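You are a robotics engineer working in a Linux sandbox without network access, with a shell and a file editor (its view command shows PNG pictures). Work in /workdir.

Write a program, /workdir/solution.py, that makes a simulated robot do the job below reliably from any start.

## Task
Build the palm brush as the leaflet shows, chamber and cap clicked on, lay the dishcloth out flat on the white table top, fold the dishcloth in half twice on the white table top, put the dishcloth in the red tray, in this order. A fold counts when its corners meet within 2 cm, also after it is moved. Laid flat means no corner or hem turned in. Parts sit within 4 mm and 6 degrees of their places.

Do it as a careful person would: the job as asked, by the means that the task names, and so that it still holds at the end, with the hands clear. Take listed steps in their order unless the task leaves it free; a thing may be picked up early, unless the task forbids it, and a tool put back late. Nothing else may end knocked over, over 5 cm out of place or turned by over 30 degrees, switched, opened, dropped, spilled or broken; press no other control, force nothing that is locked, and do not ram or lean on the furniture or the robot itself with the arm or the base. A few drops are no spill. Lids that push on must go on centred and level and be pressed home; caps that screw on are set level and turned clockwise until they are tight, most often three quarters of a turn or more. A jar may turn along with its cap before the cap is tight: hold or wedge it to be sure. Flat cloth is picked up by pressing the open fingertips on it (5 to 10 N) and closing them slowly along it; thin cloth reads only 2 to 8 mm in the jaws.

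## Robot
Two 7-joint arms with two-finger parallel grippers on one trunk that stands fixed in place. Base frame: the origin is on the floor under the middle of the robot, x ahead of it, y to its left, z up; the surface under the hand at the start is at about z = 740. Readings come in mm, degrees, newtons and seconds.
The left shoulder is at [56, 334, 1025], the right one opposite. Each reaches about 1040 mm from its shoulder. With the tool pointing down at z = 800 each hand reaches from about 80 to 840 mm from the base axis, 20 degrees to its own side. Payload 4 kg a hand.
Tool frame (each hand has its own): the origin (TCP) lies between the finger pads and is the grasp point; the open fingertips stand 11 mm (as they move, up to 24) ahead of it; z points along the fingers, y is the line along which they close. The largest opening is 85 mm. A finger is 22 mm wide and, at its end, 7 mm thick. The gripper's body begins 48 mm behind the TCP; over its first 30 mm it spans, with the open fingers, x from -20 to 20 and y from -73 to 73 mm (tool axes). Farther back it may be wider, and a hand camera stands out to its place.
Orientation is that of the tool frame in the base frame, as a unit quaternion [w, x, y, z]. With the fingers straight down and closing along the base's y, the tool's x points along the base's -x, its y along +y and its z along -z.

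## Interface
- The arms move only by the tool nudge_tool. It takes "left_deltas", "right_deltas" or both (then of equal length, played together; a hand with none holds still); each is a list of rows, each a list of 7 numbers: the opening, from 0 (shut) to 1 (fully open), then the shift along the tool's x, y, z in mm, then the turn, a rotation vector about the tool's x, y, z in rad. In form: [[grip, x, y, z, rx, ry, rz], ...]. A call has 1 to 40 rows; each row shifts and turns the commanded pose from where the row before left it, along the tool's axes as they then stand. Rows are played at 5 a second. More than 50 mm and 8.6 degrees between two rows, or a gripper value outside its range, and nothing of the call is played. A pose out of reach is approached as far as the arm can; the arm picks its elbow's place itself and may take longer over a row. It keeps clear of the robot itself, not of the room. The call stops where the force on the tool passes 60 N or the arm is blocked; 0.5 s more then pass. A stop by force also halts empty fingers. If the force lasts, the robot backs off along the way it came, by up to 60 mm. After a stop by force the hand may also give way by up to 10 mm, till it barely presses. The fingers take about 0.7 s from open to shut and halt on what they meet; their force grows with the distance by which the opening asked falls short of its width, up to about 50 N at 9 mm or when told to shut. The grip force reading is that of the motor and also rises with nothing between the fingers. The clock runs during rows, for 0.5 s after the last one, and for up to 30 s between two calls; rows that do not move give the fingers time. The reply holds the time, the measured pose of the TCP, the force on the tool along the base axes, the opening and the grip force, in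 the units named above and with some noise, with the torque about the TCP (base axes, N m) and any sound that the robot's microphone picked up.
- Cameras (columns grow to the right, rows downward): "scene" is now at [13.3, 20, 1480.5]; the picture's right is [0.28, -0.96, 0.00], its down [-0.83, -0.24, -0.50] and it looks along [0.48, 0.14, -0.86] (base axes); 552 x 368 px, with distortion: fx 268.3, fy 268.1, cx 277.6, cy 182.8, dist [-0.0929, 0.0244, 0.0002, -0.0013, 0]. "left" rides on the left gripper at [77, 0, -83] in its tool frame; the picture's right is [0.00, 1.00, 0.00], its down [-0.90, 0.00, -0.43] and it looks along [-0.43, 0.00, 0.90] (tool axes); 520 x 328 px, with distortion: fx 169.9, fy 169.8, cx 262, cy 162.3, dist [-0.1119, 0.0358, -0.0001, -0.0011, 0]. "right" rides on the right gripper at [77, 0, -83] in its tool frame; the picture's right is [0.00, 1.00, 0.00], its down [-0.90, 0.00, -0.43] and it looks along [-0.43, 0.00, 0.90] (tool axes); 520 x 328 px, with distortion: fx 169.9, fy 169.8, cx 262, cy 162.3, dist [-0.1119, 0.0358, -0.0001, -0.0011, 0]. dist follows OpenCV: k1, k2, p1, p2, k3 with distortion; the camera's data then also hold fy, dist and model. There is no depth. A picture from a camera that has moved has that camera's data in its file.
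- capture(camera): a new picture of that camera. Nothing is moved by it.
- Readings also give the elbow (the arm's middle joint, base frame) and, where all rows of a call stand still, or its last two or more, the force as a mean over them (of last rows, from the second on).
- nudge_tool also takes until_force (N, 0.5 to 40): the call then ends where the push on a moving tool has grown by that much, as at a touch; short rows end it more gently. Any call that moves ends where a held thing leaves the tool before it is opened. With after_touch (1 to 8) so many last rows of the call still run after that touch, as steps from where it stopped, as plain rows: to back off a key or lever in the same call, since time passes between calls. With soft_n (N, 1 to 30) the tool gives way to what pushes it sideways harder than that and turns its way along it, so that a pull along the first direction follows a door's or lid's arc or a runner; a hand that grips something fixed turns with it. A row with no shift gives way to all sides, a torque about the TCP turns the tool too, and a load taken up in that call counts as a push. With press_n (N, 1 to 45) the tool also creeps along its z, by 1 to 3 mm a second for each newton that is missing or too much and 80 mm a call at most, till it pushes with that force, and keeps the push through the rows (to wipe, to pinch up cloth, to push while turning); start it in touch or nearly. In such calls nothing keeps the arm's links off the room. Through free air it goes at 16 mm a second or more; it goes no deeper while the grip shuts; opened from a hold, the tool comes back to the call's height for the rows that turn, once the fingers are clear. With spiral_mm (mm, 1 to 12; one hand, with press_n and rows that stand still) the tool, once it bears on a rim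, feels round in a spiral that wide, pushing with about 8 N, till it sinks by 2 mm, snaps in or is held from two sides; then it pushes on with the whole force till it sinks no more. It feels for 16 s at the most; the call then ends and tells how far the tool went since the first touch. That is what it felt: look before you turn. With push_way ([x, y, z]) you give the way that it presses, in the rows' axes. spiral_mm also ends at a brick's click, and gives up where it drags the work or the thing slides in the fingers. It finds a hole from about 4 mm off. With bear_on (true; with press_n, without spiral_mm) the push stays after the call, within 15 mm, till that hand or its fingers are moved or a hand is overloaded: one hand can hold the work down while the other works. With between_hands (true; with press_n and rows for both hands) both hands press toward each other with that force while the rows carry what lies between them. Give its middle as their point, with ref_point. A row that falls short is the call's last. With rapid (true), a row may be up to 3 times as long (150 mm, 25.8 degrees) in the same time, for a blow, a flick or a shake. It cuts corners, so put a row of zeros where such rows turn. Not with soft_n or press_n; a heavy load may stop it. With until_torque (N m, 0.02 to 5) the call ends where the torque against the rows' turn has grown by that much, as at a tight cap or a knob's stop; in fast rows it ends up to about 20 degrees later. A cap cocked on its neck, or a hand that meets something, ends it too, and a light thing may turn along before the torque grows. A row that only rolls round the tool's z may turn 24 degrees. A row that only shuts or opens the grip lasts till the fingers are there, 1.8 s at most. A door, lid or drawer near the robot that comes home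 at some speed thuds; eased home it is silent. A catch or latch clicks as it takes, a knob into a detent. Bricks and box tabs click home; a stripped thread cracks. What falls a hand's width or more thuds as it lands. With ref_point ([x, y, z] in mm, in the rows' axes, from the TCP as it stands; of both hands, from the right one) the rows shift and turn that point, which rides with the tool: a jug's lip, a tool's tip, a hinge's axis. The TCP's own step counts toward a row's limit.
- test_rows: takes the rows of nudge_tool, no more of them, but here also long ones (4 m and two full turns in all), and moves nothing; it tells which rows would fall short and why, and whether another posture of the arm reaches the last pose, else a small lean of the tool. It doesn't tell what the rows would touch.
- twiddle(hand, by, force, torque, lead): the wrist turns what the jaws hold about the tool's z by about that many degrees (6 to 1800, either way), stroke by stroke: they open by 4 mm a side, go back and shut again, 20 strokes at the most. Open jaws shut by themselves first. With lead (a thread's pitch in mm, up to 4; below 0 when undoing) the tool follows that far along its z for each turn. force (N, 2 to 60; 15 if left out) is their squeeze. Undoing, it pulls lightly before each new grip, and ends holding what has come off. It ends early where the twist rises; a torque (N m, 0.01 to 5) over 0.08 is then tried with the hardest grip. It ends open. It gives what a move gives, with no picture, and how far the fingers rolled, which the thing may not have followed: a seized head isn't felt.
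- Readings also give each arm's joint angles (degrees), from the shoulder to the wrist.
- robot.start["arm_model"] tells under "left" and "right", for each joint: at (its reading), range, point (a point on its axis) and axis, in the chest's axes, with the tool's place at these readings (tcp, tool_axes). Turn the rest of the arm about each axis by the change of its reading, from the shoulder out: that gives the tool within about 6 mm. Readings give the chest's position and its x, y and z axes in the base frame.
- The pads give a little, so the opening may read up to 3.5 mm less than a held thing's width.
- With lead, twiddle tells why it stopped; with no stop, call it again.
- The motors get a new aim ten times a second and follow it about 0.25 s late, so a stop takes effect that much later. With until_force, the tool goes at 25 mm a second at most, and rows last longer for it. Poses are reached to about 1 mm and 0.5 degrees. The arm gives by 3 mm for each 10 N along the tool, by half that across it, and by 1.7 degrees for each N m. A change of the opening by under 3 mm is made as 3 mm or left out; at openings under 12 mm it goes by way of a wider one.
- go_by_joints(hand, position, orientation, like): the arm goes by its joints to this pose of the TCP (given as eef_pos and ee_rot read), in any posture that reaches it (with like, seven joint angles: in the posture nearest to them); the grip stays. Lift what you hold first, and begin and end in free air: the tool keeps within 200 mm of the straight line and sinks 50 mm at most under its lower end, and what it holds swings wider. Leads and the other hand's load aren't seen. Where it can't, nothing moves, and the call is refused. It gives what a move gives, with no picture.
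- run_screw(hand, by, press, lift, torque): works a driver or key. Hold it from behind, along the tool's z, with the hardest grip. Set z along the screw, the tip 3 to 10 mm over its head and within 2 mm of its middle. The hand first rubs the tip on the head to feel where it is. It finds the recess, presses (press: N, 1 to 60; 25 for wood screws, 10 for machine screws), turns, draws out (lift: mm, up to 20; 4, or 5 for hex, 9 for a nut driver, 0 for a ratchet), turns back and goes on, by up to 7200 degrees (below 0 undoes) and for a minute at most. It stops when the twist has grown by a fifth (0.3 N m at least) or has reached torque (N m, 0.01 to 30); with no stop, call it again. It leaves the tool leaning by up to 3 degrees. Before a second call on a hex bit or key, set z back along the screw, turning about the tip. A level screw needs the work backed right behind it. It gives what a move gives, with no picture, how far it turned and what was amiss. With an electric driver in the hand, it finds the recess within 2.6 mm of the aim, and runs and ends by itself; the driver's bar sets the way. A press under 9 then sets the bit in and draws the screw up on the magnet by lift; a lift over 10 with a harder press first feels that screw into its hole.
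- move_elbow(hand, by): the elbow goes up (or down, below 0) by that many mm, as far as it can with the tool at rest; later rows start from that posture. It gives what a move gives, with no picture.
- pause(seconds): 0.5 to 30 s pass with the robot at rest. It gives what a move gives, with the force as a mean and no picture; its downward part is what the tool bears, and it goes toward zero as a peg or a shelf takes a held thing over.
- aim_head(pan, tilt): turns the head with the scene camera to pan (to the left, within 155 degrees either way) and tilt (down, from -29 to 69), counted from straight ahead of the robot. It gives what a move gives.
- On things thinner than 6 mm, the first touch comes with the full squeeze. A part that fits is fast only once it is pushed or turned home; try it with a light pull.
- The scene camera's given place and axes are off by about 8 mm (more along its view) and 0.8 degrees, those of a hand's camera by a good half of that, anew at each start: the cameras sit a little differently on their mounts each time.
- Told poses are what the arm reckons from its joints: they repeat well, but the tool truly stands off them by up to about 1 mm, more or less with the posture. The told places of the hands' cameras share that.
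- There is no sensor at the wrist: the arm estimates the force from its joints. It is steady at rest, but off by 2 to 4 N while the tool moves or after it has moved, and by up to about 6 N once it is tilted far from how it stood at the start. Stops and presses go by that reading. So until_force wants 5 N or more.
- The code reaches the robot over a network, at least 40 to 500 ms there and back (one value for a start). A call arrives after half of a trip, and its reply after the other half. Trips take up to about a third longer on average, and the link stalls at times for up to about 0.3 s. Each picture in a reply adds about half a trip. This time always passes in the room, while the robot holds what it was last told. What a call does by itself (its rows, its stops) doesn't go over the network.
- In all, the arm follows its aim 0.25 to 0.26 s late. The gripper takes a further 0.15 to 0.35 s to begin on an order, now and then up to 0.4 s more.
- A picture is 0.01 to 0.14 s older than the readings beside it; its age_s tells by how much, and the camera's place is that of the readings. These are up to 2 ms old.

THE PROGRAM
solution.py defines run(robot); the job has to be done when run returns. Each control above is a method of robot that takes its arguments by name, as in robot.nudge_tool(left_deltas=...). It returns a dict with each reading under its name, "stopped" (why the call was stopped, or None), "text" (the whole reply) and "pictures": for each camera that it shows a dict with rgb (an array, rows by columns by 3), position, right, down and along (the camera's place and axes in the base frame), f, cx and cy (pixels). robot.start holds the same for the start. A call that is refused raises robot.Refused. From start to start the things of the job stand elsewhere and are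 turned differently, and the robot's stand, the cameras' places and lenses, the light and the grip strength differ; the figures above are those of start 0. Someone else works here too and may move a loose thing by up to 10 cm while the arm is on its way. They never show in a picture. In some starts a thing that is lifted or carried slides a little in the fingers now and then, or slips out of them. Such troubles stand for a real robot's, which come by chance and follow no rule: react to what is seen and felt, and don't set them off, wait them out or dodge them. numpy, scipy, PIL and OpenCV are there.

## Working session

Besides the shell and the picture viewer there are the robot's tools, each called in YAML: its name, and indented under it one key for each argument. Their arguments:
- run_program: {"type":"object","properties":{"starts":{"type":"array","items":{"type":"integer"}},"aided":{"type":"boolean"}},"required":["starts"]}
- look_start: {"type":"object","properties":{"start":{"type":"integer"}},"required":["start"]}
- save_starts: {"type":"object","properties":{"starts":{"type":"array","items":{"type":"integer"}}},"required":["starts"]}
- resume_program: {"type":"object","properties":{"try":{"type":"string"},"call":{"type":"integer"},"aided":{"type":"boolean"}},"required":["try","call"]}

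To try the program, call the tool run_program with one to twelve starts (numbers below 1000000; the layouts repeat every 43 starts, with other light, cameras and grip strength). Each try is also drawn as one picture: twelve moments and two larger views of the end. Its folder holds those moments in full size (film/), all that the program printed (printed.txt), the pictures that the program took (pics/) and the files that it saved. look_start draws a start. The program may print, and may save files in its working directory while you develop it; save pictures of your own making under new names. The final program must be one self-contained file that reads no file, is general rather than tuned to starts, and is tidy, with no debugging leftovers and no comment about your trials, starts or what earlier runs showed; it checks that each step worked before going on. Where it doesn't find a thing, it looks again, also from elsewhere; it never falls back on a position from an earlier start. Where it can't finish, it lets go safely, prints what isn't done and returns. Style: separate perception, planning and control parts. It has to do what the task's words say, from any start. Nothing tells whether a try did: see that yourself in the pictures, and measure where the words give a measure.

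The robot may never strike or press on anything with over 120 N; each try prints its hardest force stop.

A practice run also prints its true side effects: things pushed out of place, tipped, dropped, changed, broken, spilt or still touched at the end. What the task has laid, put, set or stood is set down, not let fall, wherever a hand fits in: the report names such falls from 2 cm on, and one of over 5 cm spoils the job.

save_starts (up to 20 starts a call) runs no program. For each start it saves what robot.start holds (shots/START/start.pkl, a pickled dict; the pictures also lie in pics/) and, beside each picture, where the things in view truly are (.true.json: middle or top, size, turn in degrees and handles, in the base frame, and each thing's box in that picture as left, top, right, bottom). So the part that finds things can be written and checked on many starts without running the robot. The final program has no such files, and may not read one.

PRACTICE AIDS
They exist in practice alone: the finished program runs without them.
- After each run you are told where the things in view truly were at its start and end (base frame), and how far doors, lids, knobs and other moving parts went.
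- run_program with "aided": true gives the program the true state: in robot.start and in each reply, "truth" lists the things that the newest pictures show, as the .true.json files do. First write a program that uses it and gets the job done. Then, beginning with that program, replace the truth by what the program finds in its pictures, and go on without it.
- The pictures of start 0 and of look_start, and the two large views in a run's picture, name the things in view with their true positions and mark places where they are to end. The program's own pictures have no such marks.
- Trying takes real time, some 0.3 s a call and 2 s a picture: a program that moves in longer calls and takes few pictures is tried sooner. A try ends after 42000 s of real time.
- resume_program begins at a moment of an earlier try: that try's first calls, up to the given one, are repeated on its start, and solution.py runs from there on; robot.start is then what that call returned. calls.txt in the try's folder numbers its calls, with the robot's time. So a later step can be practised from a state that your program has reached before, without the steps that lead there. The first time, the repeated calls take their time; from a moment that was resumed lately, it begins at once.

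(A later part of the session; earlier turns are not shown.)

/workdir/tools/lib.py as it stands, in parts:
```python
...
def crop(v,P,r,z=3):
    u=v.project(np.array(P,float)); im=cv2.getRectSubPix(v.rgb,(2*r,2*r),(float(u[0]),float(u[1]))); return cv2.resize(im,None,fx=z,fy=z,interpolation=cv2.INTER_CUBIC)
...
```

```bash
cd /workdir && cat f/70_job.py f/72_brush.py f/52_brushplan.py
```

```text
# ======================================================================================
# The job
# ======================================================================================

def report(text):
    print(text)


def persist(what, step, tries, recover):
    """Do a step, recovering and starting it anew when it goes wrong."""
    for _ in range(tries):
        try:
            return step()
        except Trouble as trouble:
            report(f"{what}: {trouble}")
        with suppress(Trouble):
            recover()
    raise Trouble(f"could not {what}")


class Lookout:
    """Takes the pictures that tell where things are."""

    def __init__(self, arms):
        self.arms = arms
        self.last = None  # the latest overview and the count of calls when it was taken
        arms.park()
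        arms.call("aim_head", pan=0, tilt=56)

    def overview(self):
        """The whole table from the head, with both hands out of the way."""
        if self.last is None or self.last[1] != self.arms.calls:
            self.arms.park()
            self.last = self.arms.look("scene"), self.arms.calls
        return self.last[0]

    def from_high(self, hand, place):
        """A picture straight down at a place, from above the leaflets' tops."""
        yaw = heading(place - SHOULDER[hand][:2]) + SIDE[hand] * 170
        self.arms.fly({hand: camera_above(hand, place, 1020, yaw, FULL_OPEN)})
        return self.arms.look(hand)

    def search(self, find, what):
        """Find something from the head or, failing that, with each hand from high above."""
        found = find(self.overview())
        for hand in HANDS:
            for place in ([620, SIDE[hand] * 120], [400, SIDE[hand] * 250]):
                if found is None:
                    found = find(self.from_high(hand, np.array(place, float)))
                    self.arms.park()
        if found is None:
            raise Trouble(f"the {what} is not to be seen")
        return found

    def locate(self, part, base, avoid=()):
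        """The rough place of a part. A second look tells a far one from its drawing on a leaflet."""
        avoid = list(avoid)
        for _ in range(4):
            place = self.search(lambda view: find_part(view, part, base=base, avoid=avoid), part.name)
            if place[0] < LEAFLET_FOOT + 40:
                return place
            view = self.from_high(nearer_hand(place), place - [40, 0])
            if find_part(view, part, (place - 14, place + 14), base) is not None:
                return place
            avoid.append(place)
        raise Trouble(f"the {part.name} is not to be seen")

    def calibrate(self, hand):
        """Learn how the hand's camera sits on its mount from four pictures of the tray."""
        rough, views = self.search(find_tray, "tray"), []
        for turn, z in ((45, 990), (135, 900), (225, 900), (315, 990)):
            yaw = heading(rough.centre - SHOULDER[hand][:2]) + SIDE[hand] * turn
            self.arms.fly({hand: camera_above(hand, rough.centre - toward(yaw) * 45, z, yaw, FULL_OPEN)})
            views.append(self.arms.look(hand))
        tray, error, misfit = fit_tray(views, rough, calibrate=True)
        if misfit > 1.2:
            raise Trouble("the pictures of the tray do not agree")
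        self.arms.mount_error[hand] = error
        view = self.overview()
        rough = find_tray(view)
        if rough is not None and norm(tray.centre - rough.centre) < 30:
            self.arms.mount_error["scene"][:3] += at_height(tray.centre - rough.centre, 0.0) @ view.told_axes
            self.last = None
class BrushBuilder:
    """Stacks the parts in the dish: grid, head, chamber, cap."""

    def __init__(self, arms, lookout):
        self.arms, self.lookout = arms, lookout
        self.columns = np.zeros((0, 3))
        self.place = None  # of the brush
        self.dish = None  # its place when it was last seen open from above
        self.source = None  # where the present part stood on the table
        self.lifted = None  # the part that was last taken up
        self.held = None  # the hand that holds a part, and the pose at which it took it

    def build(self):
        for below, part in zip((DISH, DISH, HEAD, CHAMBER), BRUSH[1:]):
            persist(f"fit the {part.name}", lambda: self.fit(part, below), 5, self.let_go)
            report(f"The {part.name} is in place.")
        self.check()

    def check(self):
        """Whether the brush stands in the middle of its dish, after setting it right if need be."""
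        try:
            persist("check the brush", self.centre, 4, self.let_go)
        except Trouble:
            report("Not made sure: that the brush stands in the middle of its dish.")
            return False
        return True

    def fit(self, part, below):
        if self.lifted is part and self.salvage(part):
            return
        self.source = self.survey(part, below)
        target = at_height(self.place, TABLE_Z + max(part.seat_height, 24))
        hand, take, put = plan_transfer(part, self.source, target, self.columns)
        centre = self.measure(hand, part, self.source, take.yaw, take.width)
        self.pick(hand, part, take.shifted(at_height(centre - self.source[:2], 0.0)))
        self.lifted, snaps = part, self.arms.snaps
        self.arms.rise([hand], 40)
        self.set_down(hand, part, below, put.shifted(-at_height(self.place, 0.0)))
        if part.clicks and self.arms.snaps == snaps:
            hand = self.push_home(part)
        try:
            self.place = self.measure(hand, part, self.seat(part), self.arms.pose(hand).yaw, FULL_OPEN)
        except Trouble:
            if not part.clicks:  # a click is proof enough
                raise

    def seat(self, part):
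        return at_height(self.place, TABLE_Z + part.seat_height)

    def survey(self, part, below):
        """Find the brush, the next part and whatever is in the way; return the part's place."""
        self.place = self.lookout.locate(below, TABLE_Z + below.seat_height)
        source = self.lookout.locate(part, TABLE_Z, avoid=[self.place])
        view = self.lookout.overview()
        known = [(self.place, DISH.diameter / 2, DISH.height),
                 (self.place, below.diameter / 2, below.seat_height + below.height)]
        for other in BRUSH[BRUSH.index(part) + 1:]:
            place = find_part(view, other, avoid=[self.place, source])
            known += [] if place is None else [(place, other.diameter / 2, other.height)]
        self.columns = away_from(find_clutter(view), source, part.diameter / 2 + 22)
        for place, radius, height in known:
            self.columns = away_from(self.columns, place, radius + 15)
        self.columns = np.vstack([self.columns] + [columns_of(place, radius, TABLE_Z + height)
                                                   for place, radius, height in known])
        return at_height(source, TABLE_Z)

    def look_down(self, hand, part, place, yaw, width, hanging=0.0):
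        """A picture from straight above a part whose underside is at this place."""
        tip_z = max(place[2] + part.height + 15, TABLE_Z + 65) + hanging
        pose = plan_view(hand, place[:2], tip_z, yaw, width, Obstacles(self.columns, place[:2]))
        self.arms.fly({hand: pose}, over=max(tip_z, self.columns[:, 2].max() + 15 + hanging))
        return self.arms.look(hand)

    def measure(self, hand, part, place, yaw, width, hanging=0.0):
        """The exact centre of a part whose underside is at about this place."""
        for _ in range(3):
            view = self.look_down(hand, part, place, yaw, width, hanging)
            rough = find_part(view, part, (place[:2] - 25, place[:2] + 25), place[2])
            centre = fit_circle(view, part, place[:2] if rough is None else rough, place[2])
            if centre is None:
                break
            if norm(centre - view.position[:2]) < 14:
                return centre
            place = at_height(centre, place[2])
        raise Trouble(f"the {part.name} is not where it was seen")

    def pick(self, hand, part, take):
        arms = self.arms
        arms.fly({hand: take.raised(38)}, over=arms.pose(hand).tip[2])
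        arms.move({hand: take}, step=5.0, within=2.5, until_force=12)
        arms.settle({hand: take})
        self.held = hand, take.spread(part.diameter)
        arms.move({hand: self.held[1].opened(part.diameter - 9)})
        arms.set_width([hand], part.diameter - 9)
        if abs(arms.width(hand) - part.diameter + 0.6) > 2.5:
            raise Trouble(f"the fingers missed the {part.name}")

    def set_down(self, hand, part, below, offset):
        """Set the held part on the one below; offset is the pose for that, less the brush's place."""
        arms, width = self.arms, part.diameter - 9
        self.place = self.measure(hand, below, self.seat(below), offset.yaw, width, hanging=part.grip_height)
        if below is DISH:
            self.dish = self.place
        if not arms.holds(hand):
            raise Trouble(f"the {part.name} slipped out of the fingers")
        put = offset.shifted(at_height(self.place, 0.0)).spread(part.diameter).opened(width)
        arms.fly({hand: put.raised(30)}, over=put.tip[2] + 30)
        arms.settle({hand: put.raised(19 if part is CAP else 15)})
        arms.press_down(hand, 7, 12)
        short = arms.pose(hand).tcp[2] - put.tcp[2]
        if short > 5.5:
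            arms.rise([hand], 25)
            raise Trouble(f"the {part.name} {'did not go in' if arms.holds(hand) else 'slipped onto the brush'}")
        arms.set_width([hand], part.diameter + 10)
        self.held = None
        arms.rise([hand], 35)

    def push_home(self, part):
        """Push on the part's top with the fingertips until it clicks; return the hand that did it."""
        arms = self.arms
        top = self.seat(part) + [0, 0, part.height]
        hand, push = plan_push(top, 26.0 if part is CHAMBER else 6.0, self.columns)
        if norm(arms.pose(hand).tip - top) > 100:
            arms.park()
        snaps = arms.snaps
        for aside in (0, 5, -5):
            pose = push.shifted(at_height(toward(push.yaw) * aside, 0.0))
            arms.fly({hand: pose.raised(20)}, over=top[2] + 15)
            arms.settle({hand: pose.raised(6)})
            arms.push_until_snap(hand)
            arms.rise([hand], 20)
            if arms.snaps > snaps:
                return hand
        raise Trouble(f"the {part.name} did not click")

    def centre(self):
        """Pushing can drag the brush sideways in its dish: slide it back to the middle."""
        arms, seat = self.arms, self.seat(CHAMBER)
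        hand, take, _ = plan_transfer(CHAMBER, seat, seat, self.columns)
        if norm(arms.pose(hand).tip - seat) > 220:
            arms.park()
        pose = plan_view(hand, self.place, BRUSH_TOP_Z + 70, take.yaw, FULL_OPEN, Obstacles(self.columns, self.place))
        arms.fly({hand: pose}, BRUSH_TOP_Z + 20)
        view = arms.look(hand)
        brush, dish = (fit_circle(view, part, self.place, TABLE_Z + part.seat_height) for part in (CHAMBER, DISH))
        if dish is None and brush is not None and norm(brush - self.dish) < 7:
            dish = self.dish  # in the shade its white rim hardly shows beside the chamber
        if brush is None or dish is None:
            self.place = self.lookout.locate(CAP, TABLE_Z + CAP.seat_height)
            raise Trouble("the brush is not where it was seen")
        self.place = dish
        if norm(dish - brush) > 1.8:
            self.pick(hand, CHAMBER, take.shifted(at_height(brush - seat[:2], 0.0)))
            arms.settle({hand: arms.pose(hand).shifted(at_height(dish - brush, 1.0))})
            self.held = None
            arms.set_width([hand], take.width)
            arms.rise([hand], 50)
            raise Trouble(f"the brush stood {norm(dish - brush):.1f} mm off the middle")

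    # Recovering

    def salvage(self, part):
        """Deal with a part that may have been left on the brush; return whether it now sits in its place."""
        hand, seat = nearer_hand(self.place), self.seat(part)
        self.arms.park()
        view = self.look_down(hand, part, seat, parked(hand).yaw, FULL_OPEN, hanging=20.0)
        rough = find_part(view, part, (self.place - 25, self.place + 25), seat[2])
        if rough is None:
            return False
        if part is GRID:
            self.tamp()
            return True
        centre = fit_circle(view, part, rough, seat[2])
        self.take_off(part, at_height((rough + self.place) / 2 if centre is None else centre, seat[2] + 2))
        return False

    def tamp(self):
        """No finger fits in beside the grid, so press on it all round until it lies on the dish's floor."""
        arms = self.arms
        hand, push = plan_push(self.seat(GRID) + [0, 0, GRID.height], 0.0, self.columns)
        for angle in (0, 120, 240, 60, 180, 300):
            pose = push.shifted(at_height(toward(angle) * 13, 0.0))
            arms.fly({hand: pose.raised(32)}, over=arms.pose(hand).tip[2])
            arms.press_down(hand, 15, 16)
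            short = arms.pose(hand).tip[2] - pose.tip[2]
            arms.move({hand: pose.raised(40)}, step=15.0)
            if short < 3:
                return
        raise Trouble("the drain grid sits askew in the dish")

    def take_off(self, part, place):
        """Lift a part off the brush and stand it where it came from."""
        hand, take, put = plan_transfer(part, place, self.source, self.columns)
        self.arms.park([other for other in HANDS if other != hand])
        self.arms.fly({hand: take.raised(60)})
        self.pick(hand, part, take)
        self.held = hand, put.spread(part.diameter)
        self.arms.rise([hand], 45)
        self.let_go()

    def let_go(self):
        """Put a part that is still held back where it was taken, and open the hand."""
        if self.held:
            (hand, take), self.held = self.held, None
            if self.arms.holds(hand):
                self.arms.fly({hand: take.raised(20).opened(self.arms.asked_width[hand])},
                              over=self.arms.pose(hand).tip[2])
                self.arms.press_down(hand, 7, 12)
            self.arms.set_width([hand], min(take.width + 16, FULL_OPEN))
            self.arms.rise([hand], 40)
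def plan_grip(hand, tip, pitch, width, obstacles):
    """The clearest pose at this pitch about the closing line, with its merit; None if out of reach."""
    best = None
    for yaw in usable_yaws(hand, tip):
        pose = Pose.at_tip(tip, yaw, toward(yaw) * pitch, width)
        if all(within_reach(hand, pose.raised(rise)) for rise in (0, 40)):
            merit = min(obstacles.clearance(pose), 16) - 0.004 * abs(wrist_turn(hand, tip, yaw) - 150)
            if best is None or merit > best[1]:
                best = pose, merit
    return best


def plan_transfer(part, source, target, columns):
    """The hand and its poses for taking a part at source and setting it down upright at target.

    Both are places of the part's underside.
    """
    width = min(part.diameter + 22, FULL_OPEN)
    around = [Obstacles(away_from(columns, place, 45 if place[2] > TABLE_Z else 0), place[:2])
              for place in (source, target)]
    plans = []
    for hand in HANDS:
        for pitch in (0, 6, -6, 12, -12, 18, -18, 24, -24, 32, -32):
            lift = [0, 0, part.grip_height + 11 * math.sin(math.radians(abs(pitch))) * (part is not GRID)]
            grips = [plan_grip(hand, place + lift, pitch, width, near) for place, near in zip((source, target), around)]
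            if None not in grips:
                far = max(norm(place[:2] - SHOULDER[hand][:2]) for place in (source, target))
                merit = min(grips[0][1], grips[1][1]) - 0.3 * abs(pitch) - 0.004 * far
                plans.append((merit, hand, grips[0][0], grips[1][0]))
    if not plans:
        raise Trouble(f"neither hand reaches both the {part.name} and its place")
    return max(plans, key=lambda plan: plan[0])[1:]


def plan_push(place, width, columns):
    """The hand and its pose for pushing straight down on the top of the brush."""
    hand = nearer_hand(place)
    obstacles = Obstacles(away_from(columns, place, 45), place[:2])
    for pitch in (0, 4, -4, 8, -8, 12, -12, 18, -18, 24, -24):
        grip = plan_grip(hand, place, pitch, width, obstacles)
        if grip:
            return hand, grip[0].shifted(tip_edge(grip[0].lean))
    raise Trouble("the brush is out of reach")
```

```bash
cd /workdir && ls runs/143_start130 && ls runs/143_start130/pics | grep png | tr '\n' ' ' && sed -n 95,200p runs/143_start130/calls.txt | cut -c1-170
```

```text
calls.txt
film
film.png
pics
printed.txt
solution.py
000_left.png 000_right.png 000_scene.png 004_scene.png 006_left.png 009_left.png 011_left.png 014_left.png 016_scene.png 017_scene.png 020_right.png 022_right.png 025_right.png 027_right.png 030_scene.png 031_scene.png 033_left.png 043_left.png 053_left.png 056_scene.png 058_left.png 069_left.png 078_left.png 081_scene.png 083_left.png 093_left.png 113_right.png 115_scene.png 117_right.png 128_right.png 134_right.png 137_scene.png 139_right.png 152_right.png 154_scene.png 156_left.png 165_left.png 179_right.png 181_scene.png 183_right.png 192_right.png 205_right.png 207_scene.png 209_right.png 217_right.png 95 159.1 s capture
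96 161.4 s nudge_tool
97 163.7 s nudge_tool
98 164.5 s nudge_tool
99 165.3 s nudge_tool
100 166.6 s nudge_tool
101 167.9 s nudge_tool
102 169.2 s nudge_tool
103 171.1 s nudge_tool
104 171.9 s nudge_tool
105 172.1 s capture
106 173.4 s nudge_tool
107 174.6 s nudge_tool
108 178.2 s nudge_tool
109 181.9 s nudge_tool
110 182.0 s capture
111 186.5 s nudge_tool
112 186.6 s capture
113 191.5 s nudge_tool
114 191.6 s capture
115 193.1 s nudge_tool
116 195.5 s nudge_tool
117 196.3 s nudge_tool
118 197.2 s nudge_tool
119 198.5 s nudge_tool
120 199.3 s nudge_tool
121 201.1 s nudge_tool
122 203.1 s nudge_tool
123 207.1 s nudge_tool
124 211.5 s nudge_tool
125 211.6 s capture
126 216.1 s nudge_tool
127 216.2 s capture
128 221.0 s nudge_tool
129 221.1 s capture
130 223.2 s nudge_tool
131 225.4 s nudge_tool
132 226.2 s nudge_tool
133 227.5 s nudge_tool
134 228.4 s nudge_tool
135 229.6 s nudge_tool
136 232.2 s nudge_tool
137 232.3 s capture
138 233.8 s nudge_tool
139 234.7 s nudge_tool
140 235.5 s nudge_tool
141 238.5 s nudge_tool
142 239.5 s nudge_tool
143 242.3 s nudge_tool
144 245.4 s nudge_tool
145 247.0 s nudge_tool
146 248.2 s nudge_tool
147 252.8 s nudge_tool
148 257.2 s nudge_tool
149 257.3 s capture
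150 261.8 s nudge_tool
151 261.9 s capture
152 266.5 s nudge_tool
153 266.6 s capture
154 268.9 s nudge_tool
155 271.1 s nudge_tool
156 271.9 s nudge_tool
157 273.3 s nudge_tool
158 274.1 s nudge_tool
159 276.1 s nudge_tool
160 277.7 s nudge_tool
161 277.8 s capture
162 279.3 s nudge_tool
163 280.3 s nudge_tool
164 281.1 s nudge_tool
165 284.1 s nudge_tool
166 285.2 s nudge_tool
167 286.8 s nudge_tool
168 289.8 s nudge_tool
169 291.4 s nudge_tool
170 292.7 s nudge_tool
171 297.5 s nudge_tool
172 301.9 s nudge_tool
173 302.0 s capture
174 306.4 s nudge_tool
175 306.5 s capture
176 311.9 s nudge_tool
177 312.1 s capture
178 313.6 s nudge_tool
179 315.8 s nudge_tool
180 316.6 s nudge_tool
181 317.9 s nudge_tool
182 318.8 s nudge_tool
183 320.0 s nudge_tool
184 321.6 s nudge_tool
185 321.7 s capture
186 323.2 s nudge_tool
187 324.1 s nudge_tool
188 327.1 s nudge_tool
189 328.1 s nudge_tool
190 329.7 s nudge_tool
191 332.7 s nudge_tool
192 334.6 s nudge_tool
193 335.9 s nudge_tool
194 340.1 s nudge_tool
```

View /workdir/runs/143_start130/film.png

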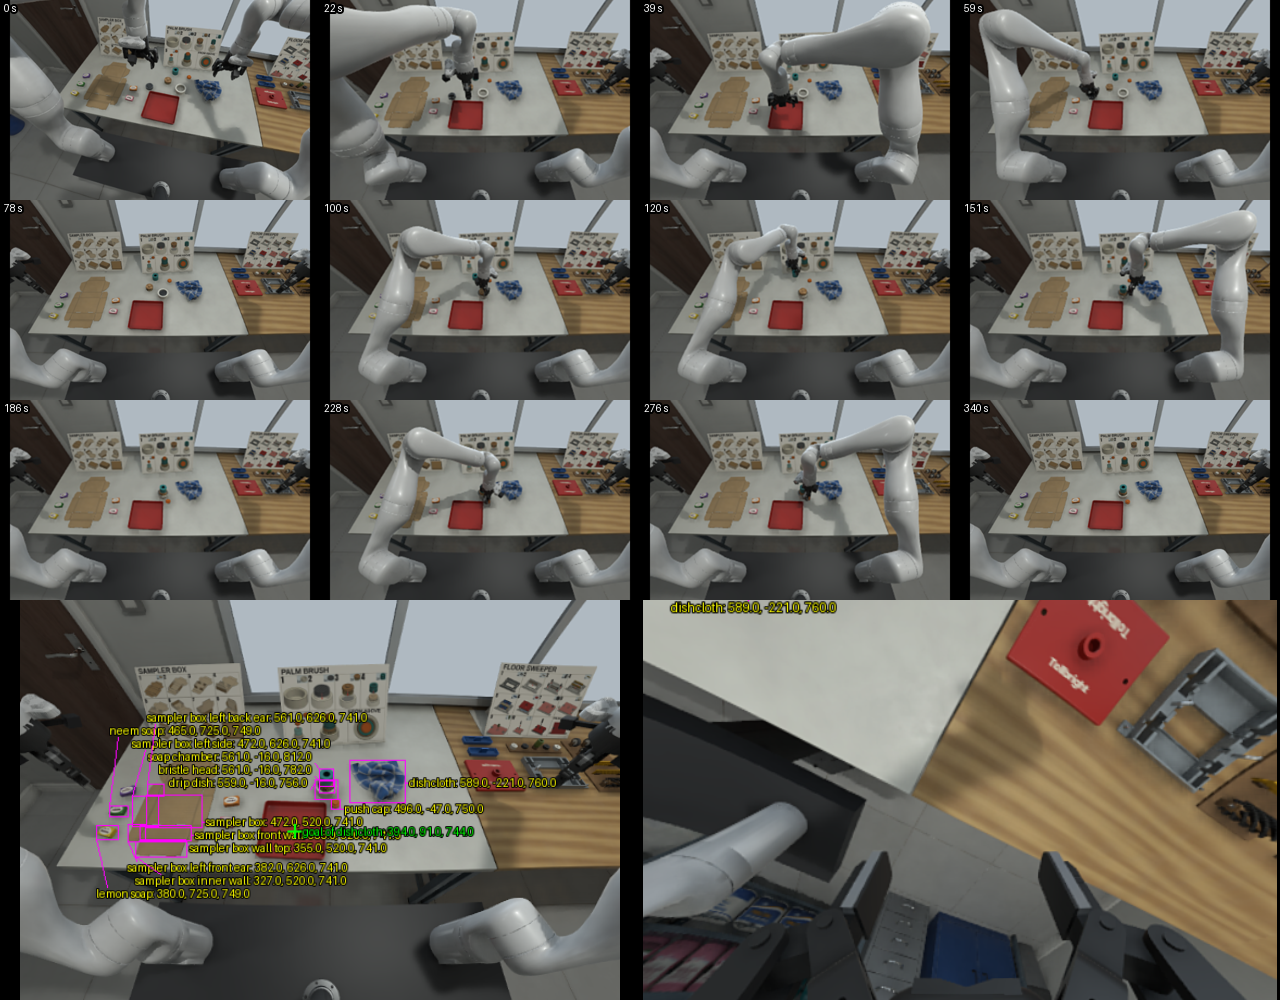

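```bash
cd /workdir && cat f/00_head.py f/27_parts.py && python - <<'P'
from PIL import Image
names=['117_right','128_right','134_right','139_right','156_left','165_left','183_right','192_right','209_right']
ims=[Image.open(f'runs/143_start130/pics/{n}.png').convert('RGB').crop((160,80,360,300)).resize((440,484),Image.LANCZOS) for n in names]
o=Image.new('RGB',(440*3,484*3))
for i,m in enumerate(ims): o.paste(m,(440*(i%3),484*(i//3)))
o.save('v/a.png')
P
```

```text
"""Build the palm brush, lay the dishcloth flat, fold it twice and put it in the tray.

The file has five parts: geometry, perception (pictures to measurements), planning
(measurements to poses), control (poses to robot calls) and the job that joins them.
Lengths are in mm, angles in degrees, forces in N; places are in the base frame.
"""
import itertools
import math
from contextlib import suppress
from dataclasses import dataclass, field, replace
from functools import cached_property

import cv2
import numpy as np
from scipy.ndimage import gaussian_filter1d
from scipy.optimize import least_squares
from scipy.spatial import cKDTree
from scipy.spatial.transform import Rotation

HANDS = ("left", "right")
SIDE = {"left": 1, "right": -1}
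SHOULDER = {"left": np.array([60.0, 330.0, 1025.0]), "right": np.array([60.0, -330.0, 1025.0])}
WRIST_TO_TCP = 309.5
WRIST_RANGE = (264.0, 722.0)  # usable distances from shoulder to wrist
CAMERA_ON_TOOL = np.array([77.0, 0.0, -83.0])
FULL_OPEN = 85.0
CRUISE_Z = 890.0  # fingertips at this height pass over everything on the table
TABLE_Z = 740.0
WORK_AREA = ((260.0, -520.0), (840.0, 520.0))

TRAY_SIZE = (210.0, 200.0)
TRAY_RIM_Z = TABLE_Z + 28
TRAY_FLOOR_Z = TABLE_Z + 4
CLOTH_SIDE = 296.0
STRIPE_PITCH = CLOTH_SIDE / 6
STRIPE_WIDTH = STRIPE_PITCH / 4
LEAFLET_FOOT = 700.0  # leaflets may stand anywhere beyond this x
LEAFLET_SLOPE = 0.5  # how far a leaflet leans back for each mm of its height


class Trouble(Exception):
    """A step did not go as planned."""
@dataclass(frozen=True)
class Part:
    """A round part of the brush. Heights count from the table."""

    name: str
    diameter: float
    height: float
    edge_diameter: float  # of the circle that shows best from above
    edge_height: float
    grip_height: float = 0.0  # of the fingertips when they take it
    seat_height: float = 0.0  # of its underside in the finished brush
    clicks: bool = False

    def likeness(self, top):
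        """How much each cell of a top view has this part's colour, from 0 to 1."""
        red, blue, light = top.red, top.blue, top.light
        if self is GRID:
            return (ramp(light, -0.33, -0.6) * ramp(np.abs(red + 0.04), 0.2, 0.1)
                    * ramp(blue, -0.02, 0.03) * ramp(blue, 0.25, 0.15))
        if self is HEAD:
            return ramp(red - blue, 0.25, 0.42) * ramp(red - blue, 1.05, 0.85) * ramp(blue, -0.08, -0.18)
        if self is CHAMBER:
            return ramp(red, -0.2, -0.45) * ramp(blue, 0.3, 0.18)
        return ramp(red - blue, 0.6, 0.95) * ramp(blue, -0.2, -0.35)

    def outline_image(self, view):
        """An image that falls from inside to outside across the part's edge."""
        red, blue, light = np.moveaxis(view.tints, -1, 0)
        if self is DISH:
            return light
        if self is GRID:
            return np.minimum(blue - red, 0.13)
        return -red if self is CHAMBER else red - blue


DISH = Part("drip dish", 76, 33, 76, 32)
GRID = Part("drain grid", 55, 16, 54, 16, 9, 8)
HEAD = Part("bristle head", 54, 36, 54, 28, 18, 24)
CHAMBER = Part("soap chamber", 48, 38, 48, 36, 22, 53, clicks=True)
CAP = Part("push cap", 34, 20, 32, 17, 10, 85, clicks=True)
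BRUSH = (DISH, GRID, HEAD, CHAMBER, CAP)
BRUSH_TOP_Z = TABLE_Z + CAP.seat_height + CAP.height


def part_scores(top, part):
    """How well the part fits at each cell of a top view; about 1 where it stands."""
    radius = part.diameter / 2
    plain = ramp(np.hypot(top.red, top.blue), 0.2, 0.1)
    if part is DISH:
        light = np.clip(top.light, -0.6, 0.3)
        rim = top.ring_mean(light * plain - 0.6 * (1 - plain), radius - 7, radius - 2)
        within = top.ring_mean(light, radius - 22, radius - 12)
        around = top.ring_mean(light, radius + 3, radius + 10)
        return (rim - np.maximum(within, around)) / 0.25 * top.ring_mean(plain, 0, radius) ** 2
    like = part.likeness(top)
    bare = top.ring_mean(plain * ramp(top.light, -0.6, -0.35), radius + 12, radius + 26)
    fill = top.ring_mean(like, 12 if part is CHAMBER else 0, radius - 4)
    return (fill - top.ring_mean(like, radius + 8, radius + 20)) * ramp(bare, 0.0, 0.5)


def find_part(view, part, area=WORK_AREA, base=TABLE_Z, avoid=()):
    """The rough place of a part within an area, or None. Places in avoid are passed over."""
    low, high = np.array(area[0], float), np.array(area[1], float)
    height = part.height if part is DISH else 0.6 * part.height
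    top = TopView(view, base + height, low - 60, high + 60, 2.5)
    scores = part_scores(top, part) * ((top.places >= low) & (top.places <= high)).all(axis=-1)
    for place in avoid:
        scores[np.linalg.norm(top.places - place, axis=-1) < 35] = 0
    nearer_first = scores - 0.003 * np.maximum(top.places[..., 0] - LEAFLET_FOOT, 0) * (high[0] - low[0] > 200)
    best = np.unravel_index(np.where(scores > 0.45, nearer_first, -1).argmax(), scores.shape)
    return top.places[best] if scores[best] > 0.45 else None


def fit_circle(view, part, rough, base=TABLE_Z):
    """The centre of a part seen from straight above, or None if its edge does not fit."""
    image, z = part.outline_image(view), base + part.edge_height
    outward = np.array([toward(angle) for angle in range(0, 360, 5)])
    centre, radius = np.asarray(rough, float), part.edge_diameter / 2 + 1
    for reach in (6.0, 4.0, 3.0):
        pixels, contrast = find_edges(view, image, at_height(centre + outward * radius, z),
                                      at_height(outward, 0.0), reach)
        good = contrast > 0.25 * np.percentile(contrast, 70)
        if good.sum() < 40:
            return None
        points = view.on_plane(pixels[good], z)
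        fit = least_squares(lambda c: np.linalg.norm(points - c[:2], axis=1) - c[2], [*centre, radius],
                            loss="cauchy", f_scale=0.5)
        centre, radius = fit.x[:2], fit.x[2]
    if abs(radius - part.edge_diameter / 2) > 3.5 or np.percentile(np.abs(fit.fun), 70) > 1.0:
        return None
    return centre


def columns_of(place, radius, top):
    """Columns (x, y, top) that fill a circle."""
    rings = [place + toward(angle) * r for r in (radius, radius / 2) for angle in range(0, 360, 15)]
    return at_height([place, *rings], top)


def away_from(columns, place, distance):
    return columns[np.linalg.norm(columns[:, :2] - place[:2], axis=1) >= distance]


def find_clutter(view):
    """Columns (x, y, top) for all the coloured things that the head's camera sees on the table."""
    top = TopView(view, TABLE_Z + 20, (200, -700), (860, 640), 7.0)
    coloured = top.shape(cv2.MORPH_CLOSE, (np.hypot(top.red, top.blue) > 0.25) & top.seen, 25)
    cloth = (top.blue - top.red > 0.3) & (top.blue > 0.15)
    return at_height(top.places, np.where(cloth, TABLE_Z + 60, TRAY_RIM_Z))[coloured]
```

View /workdir/v/a.png

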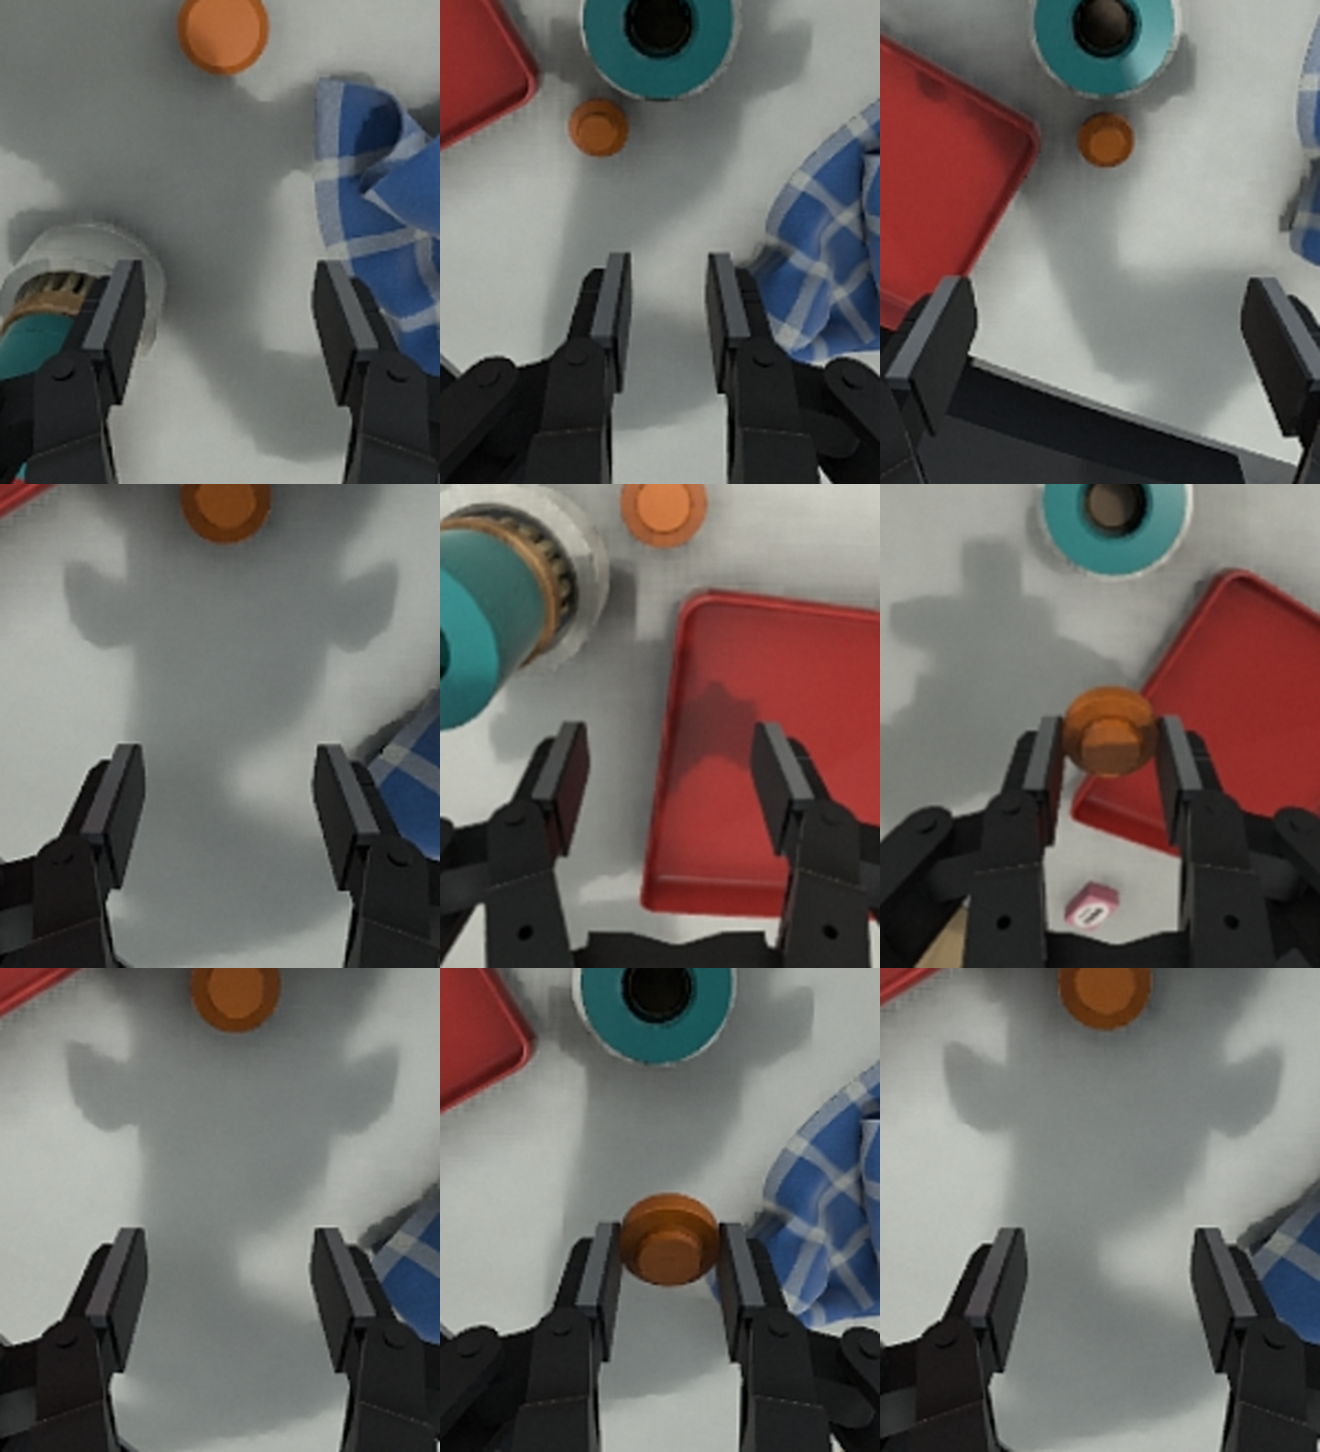

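```bash
cd /workdir && grep -l "is in place" runs/*/printed.txt | wc -l; grep -H -E "^(fit the|check the brush)|slipped" runs/*/printed.txt | grep -v "mm off the middle" | sed 's/runs\///; s/\/printed.txt//' | cut -c1-140 | head -80
```

```text
10
143_start130:fit the push cap: the push cap slipped out of the fingers
143_start130:fit the push cap: the fingers missed the push cap
143_start130:fit the push cap: the push cap did not go in
143_start130:fit the push cap: the push cap did not go in
143_start130:fit the push cap: the push cap did not go in
```

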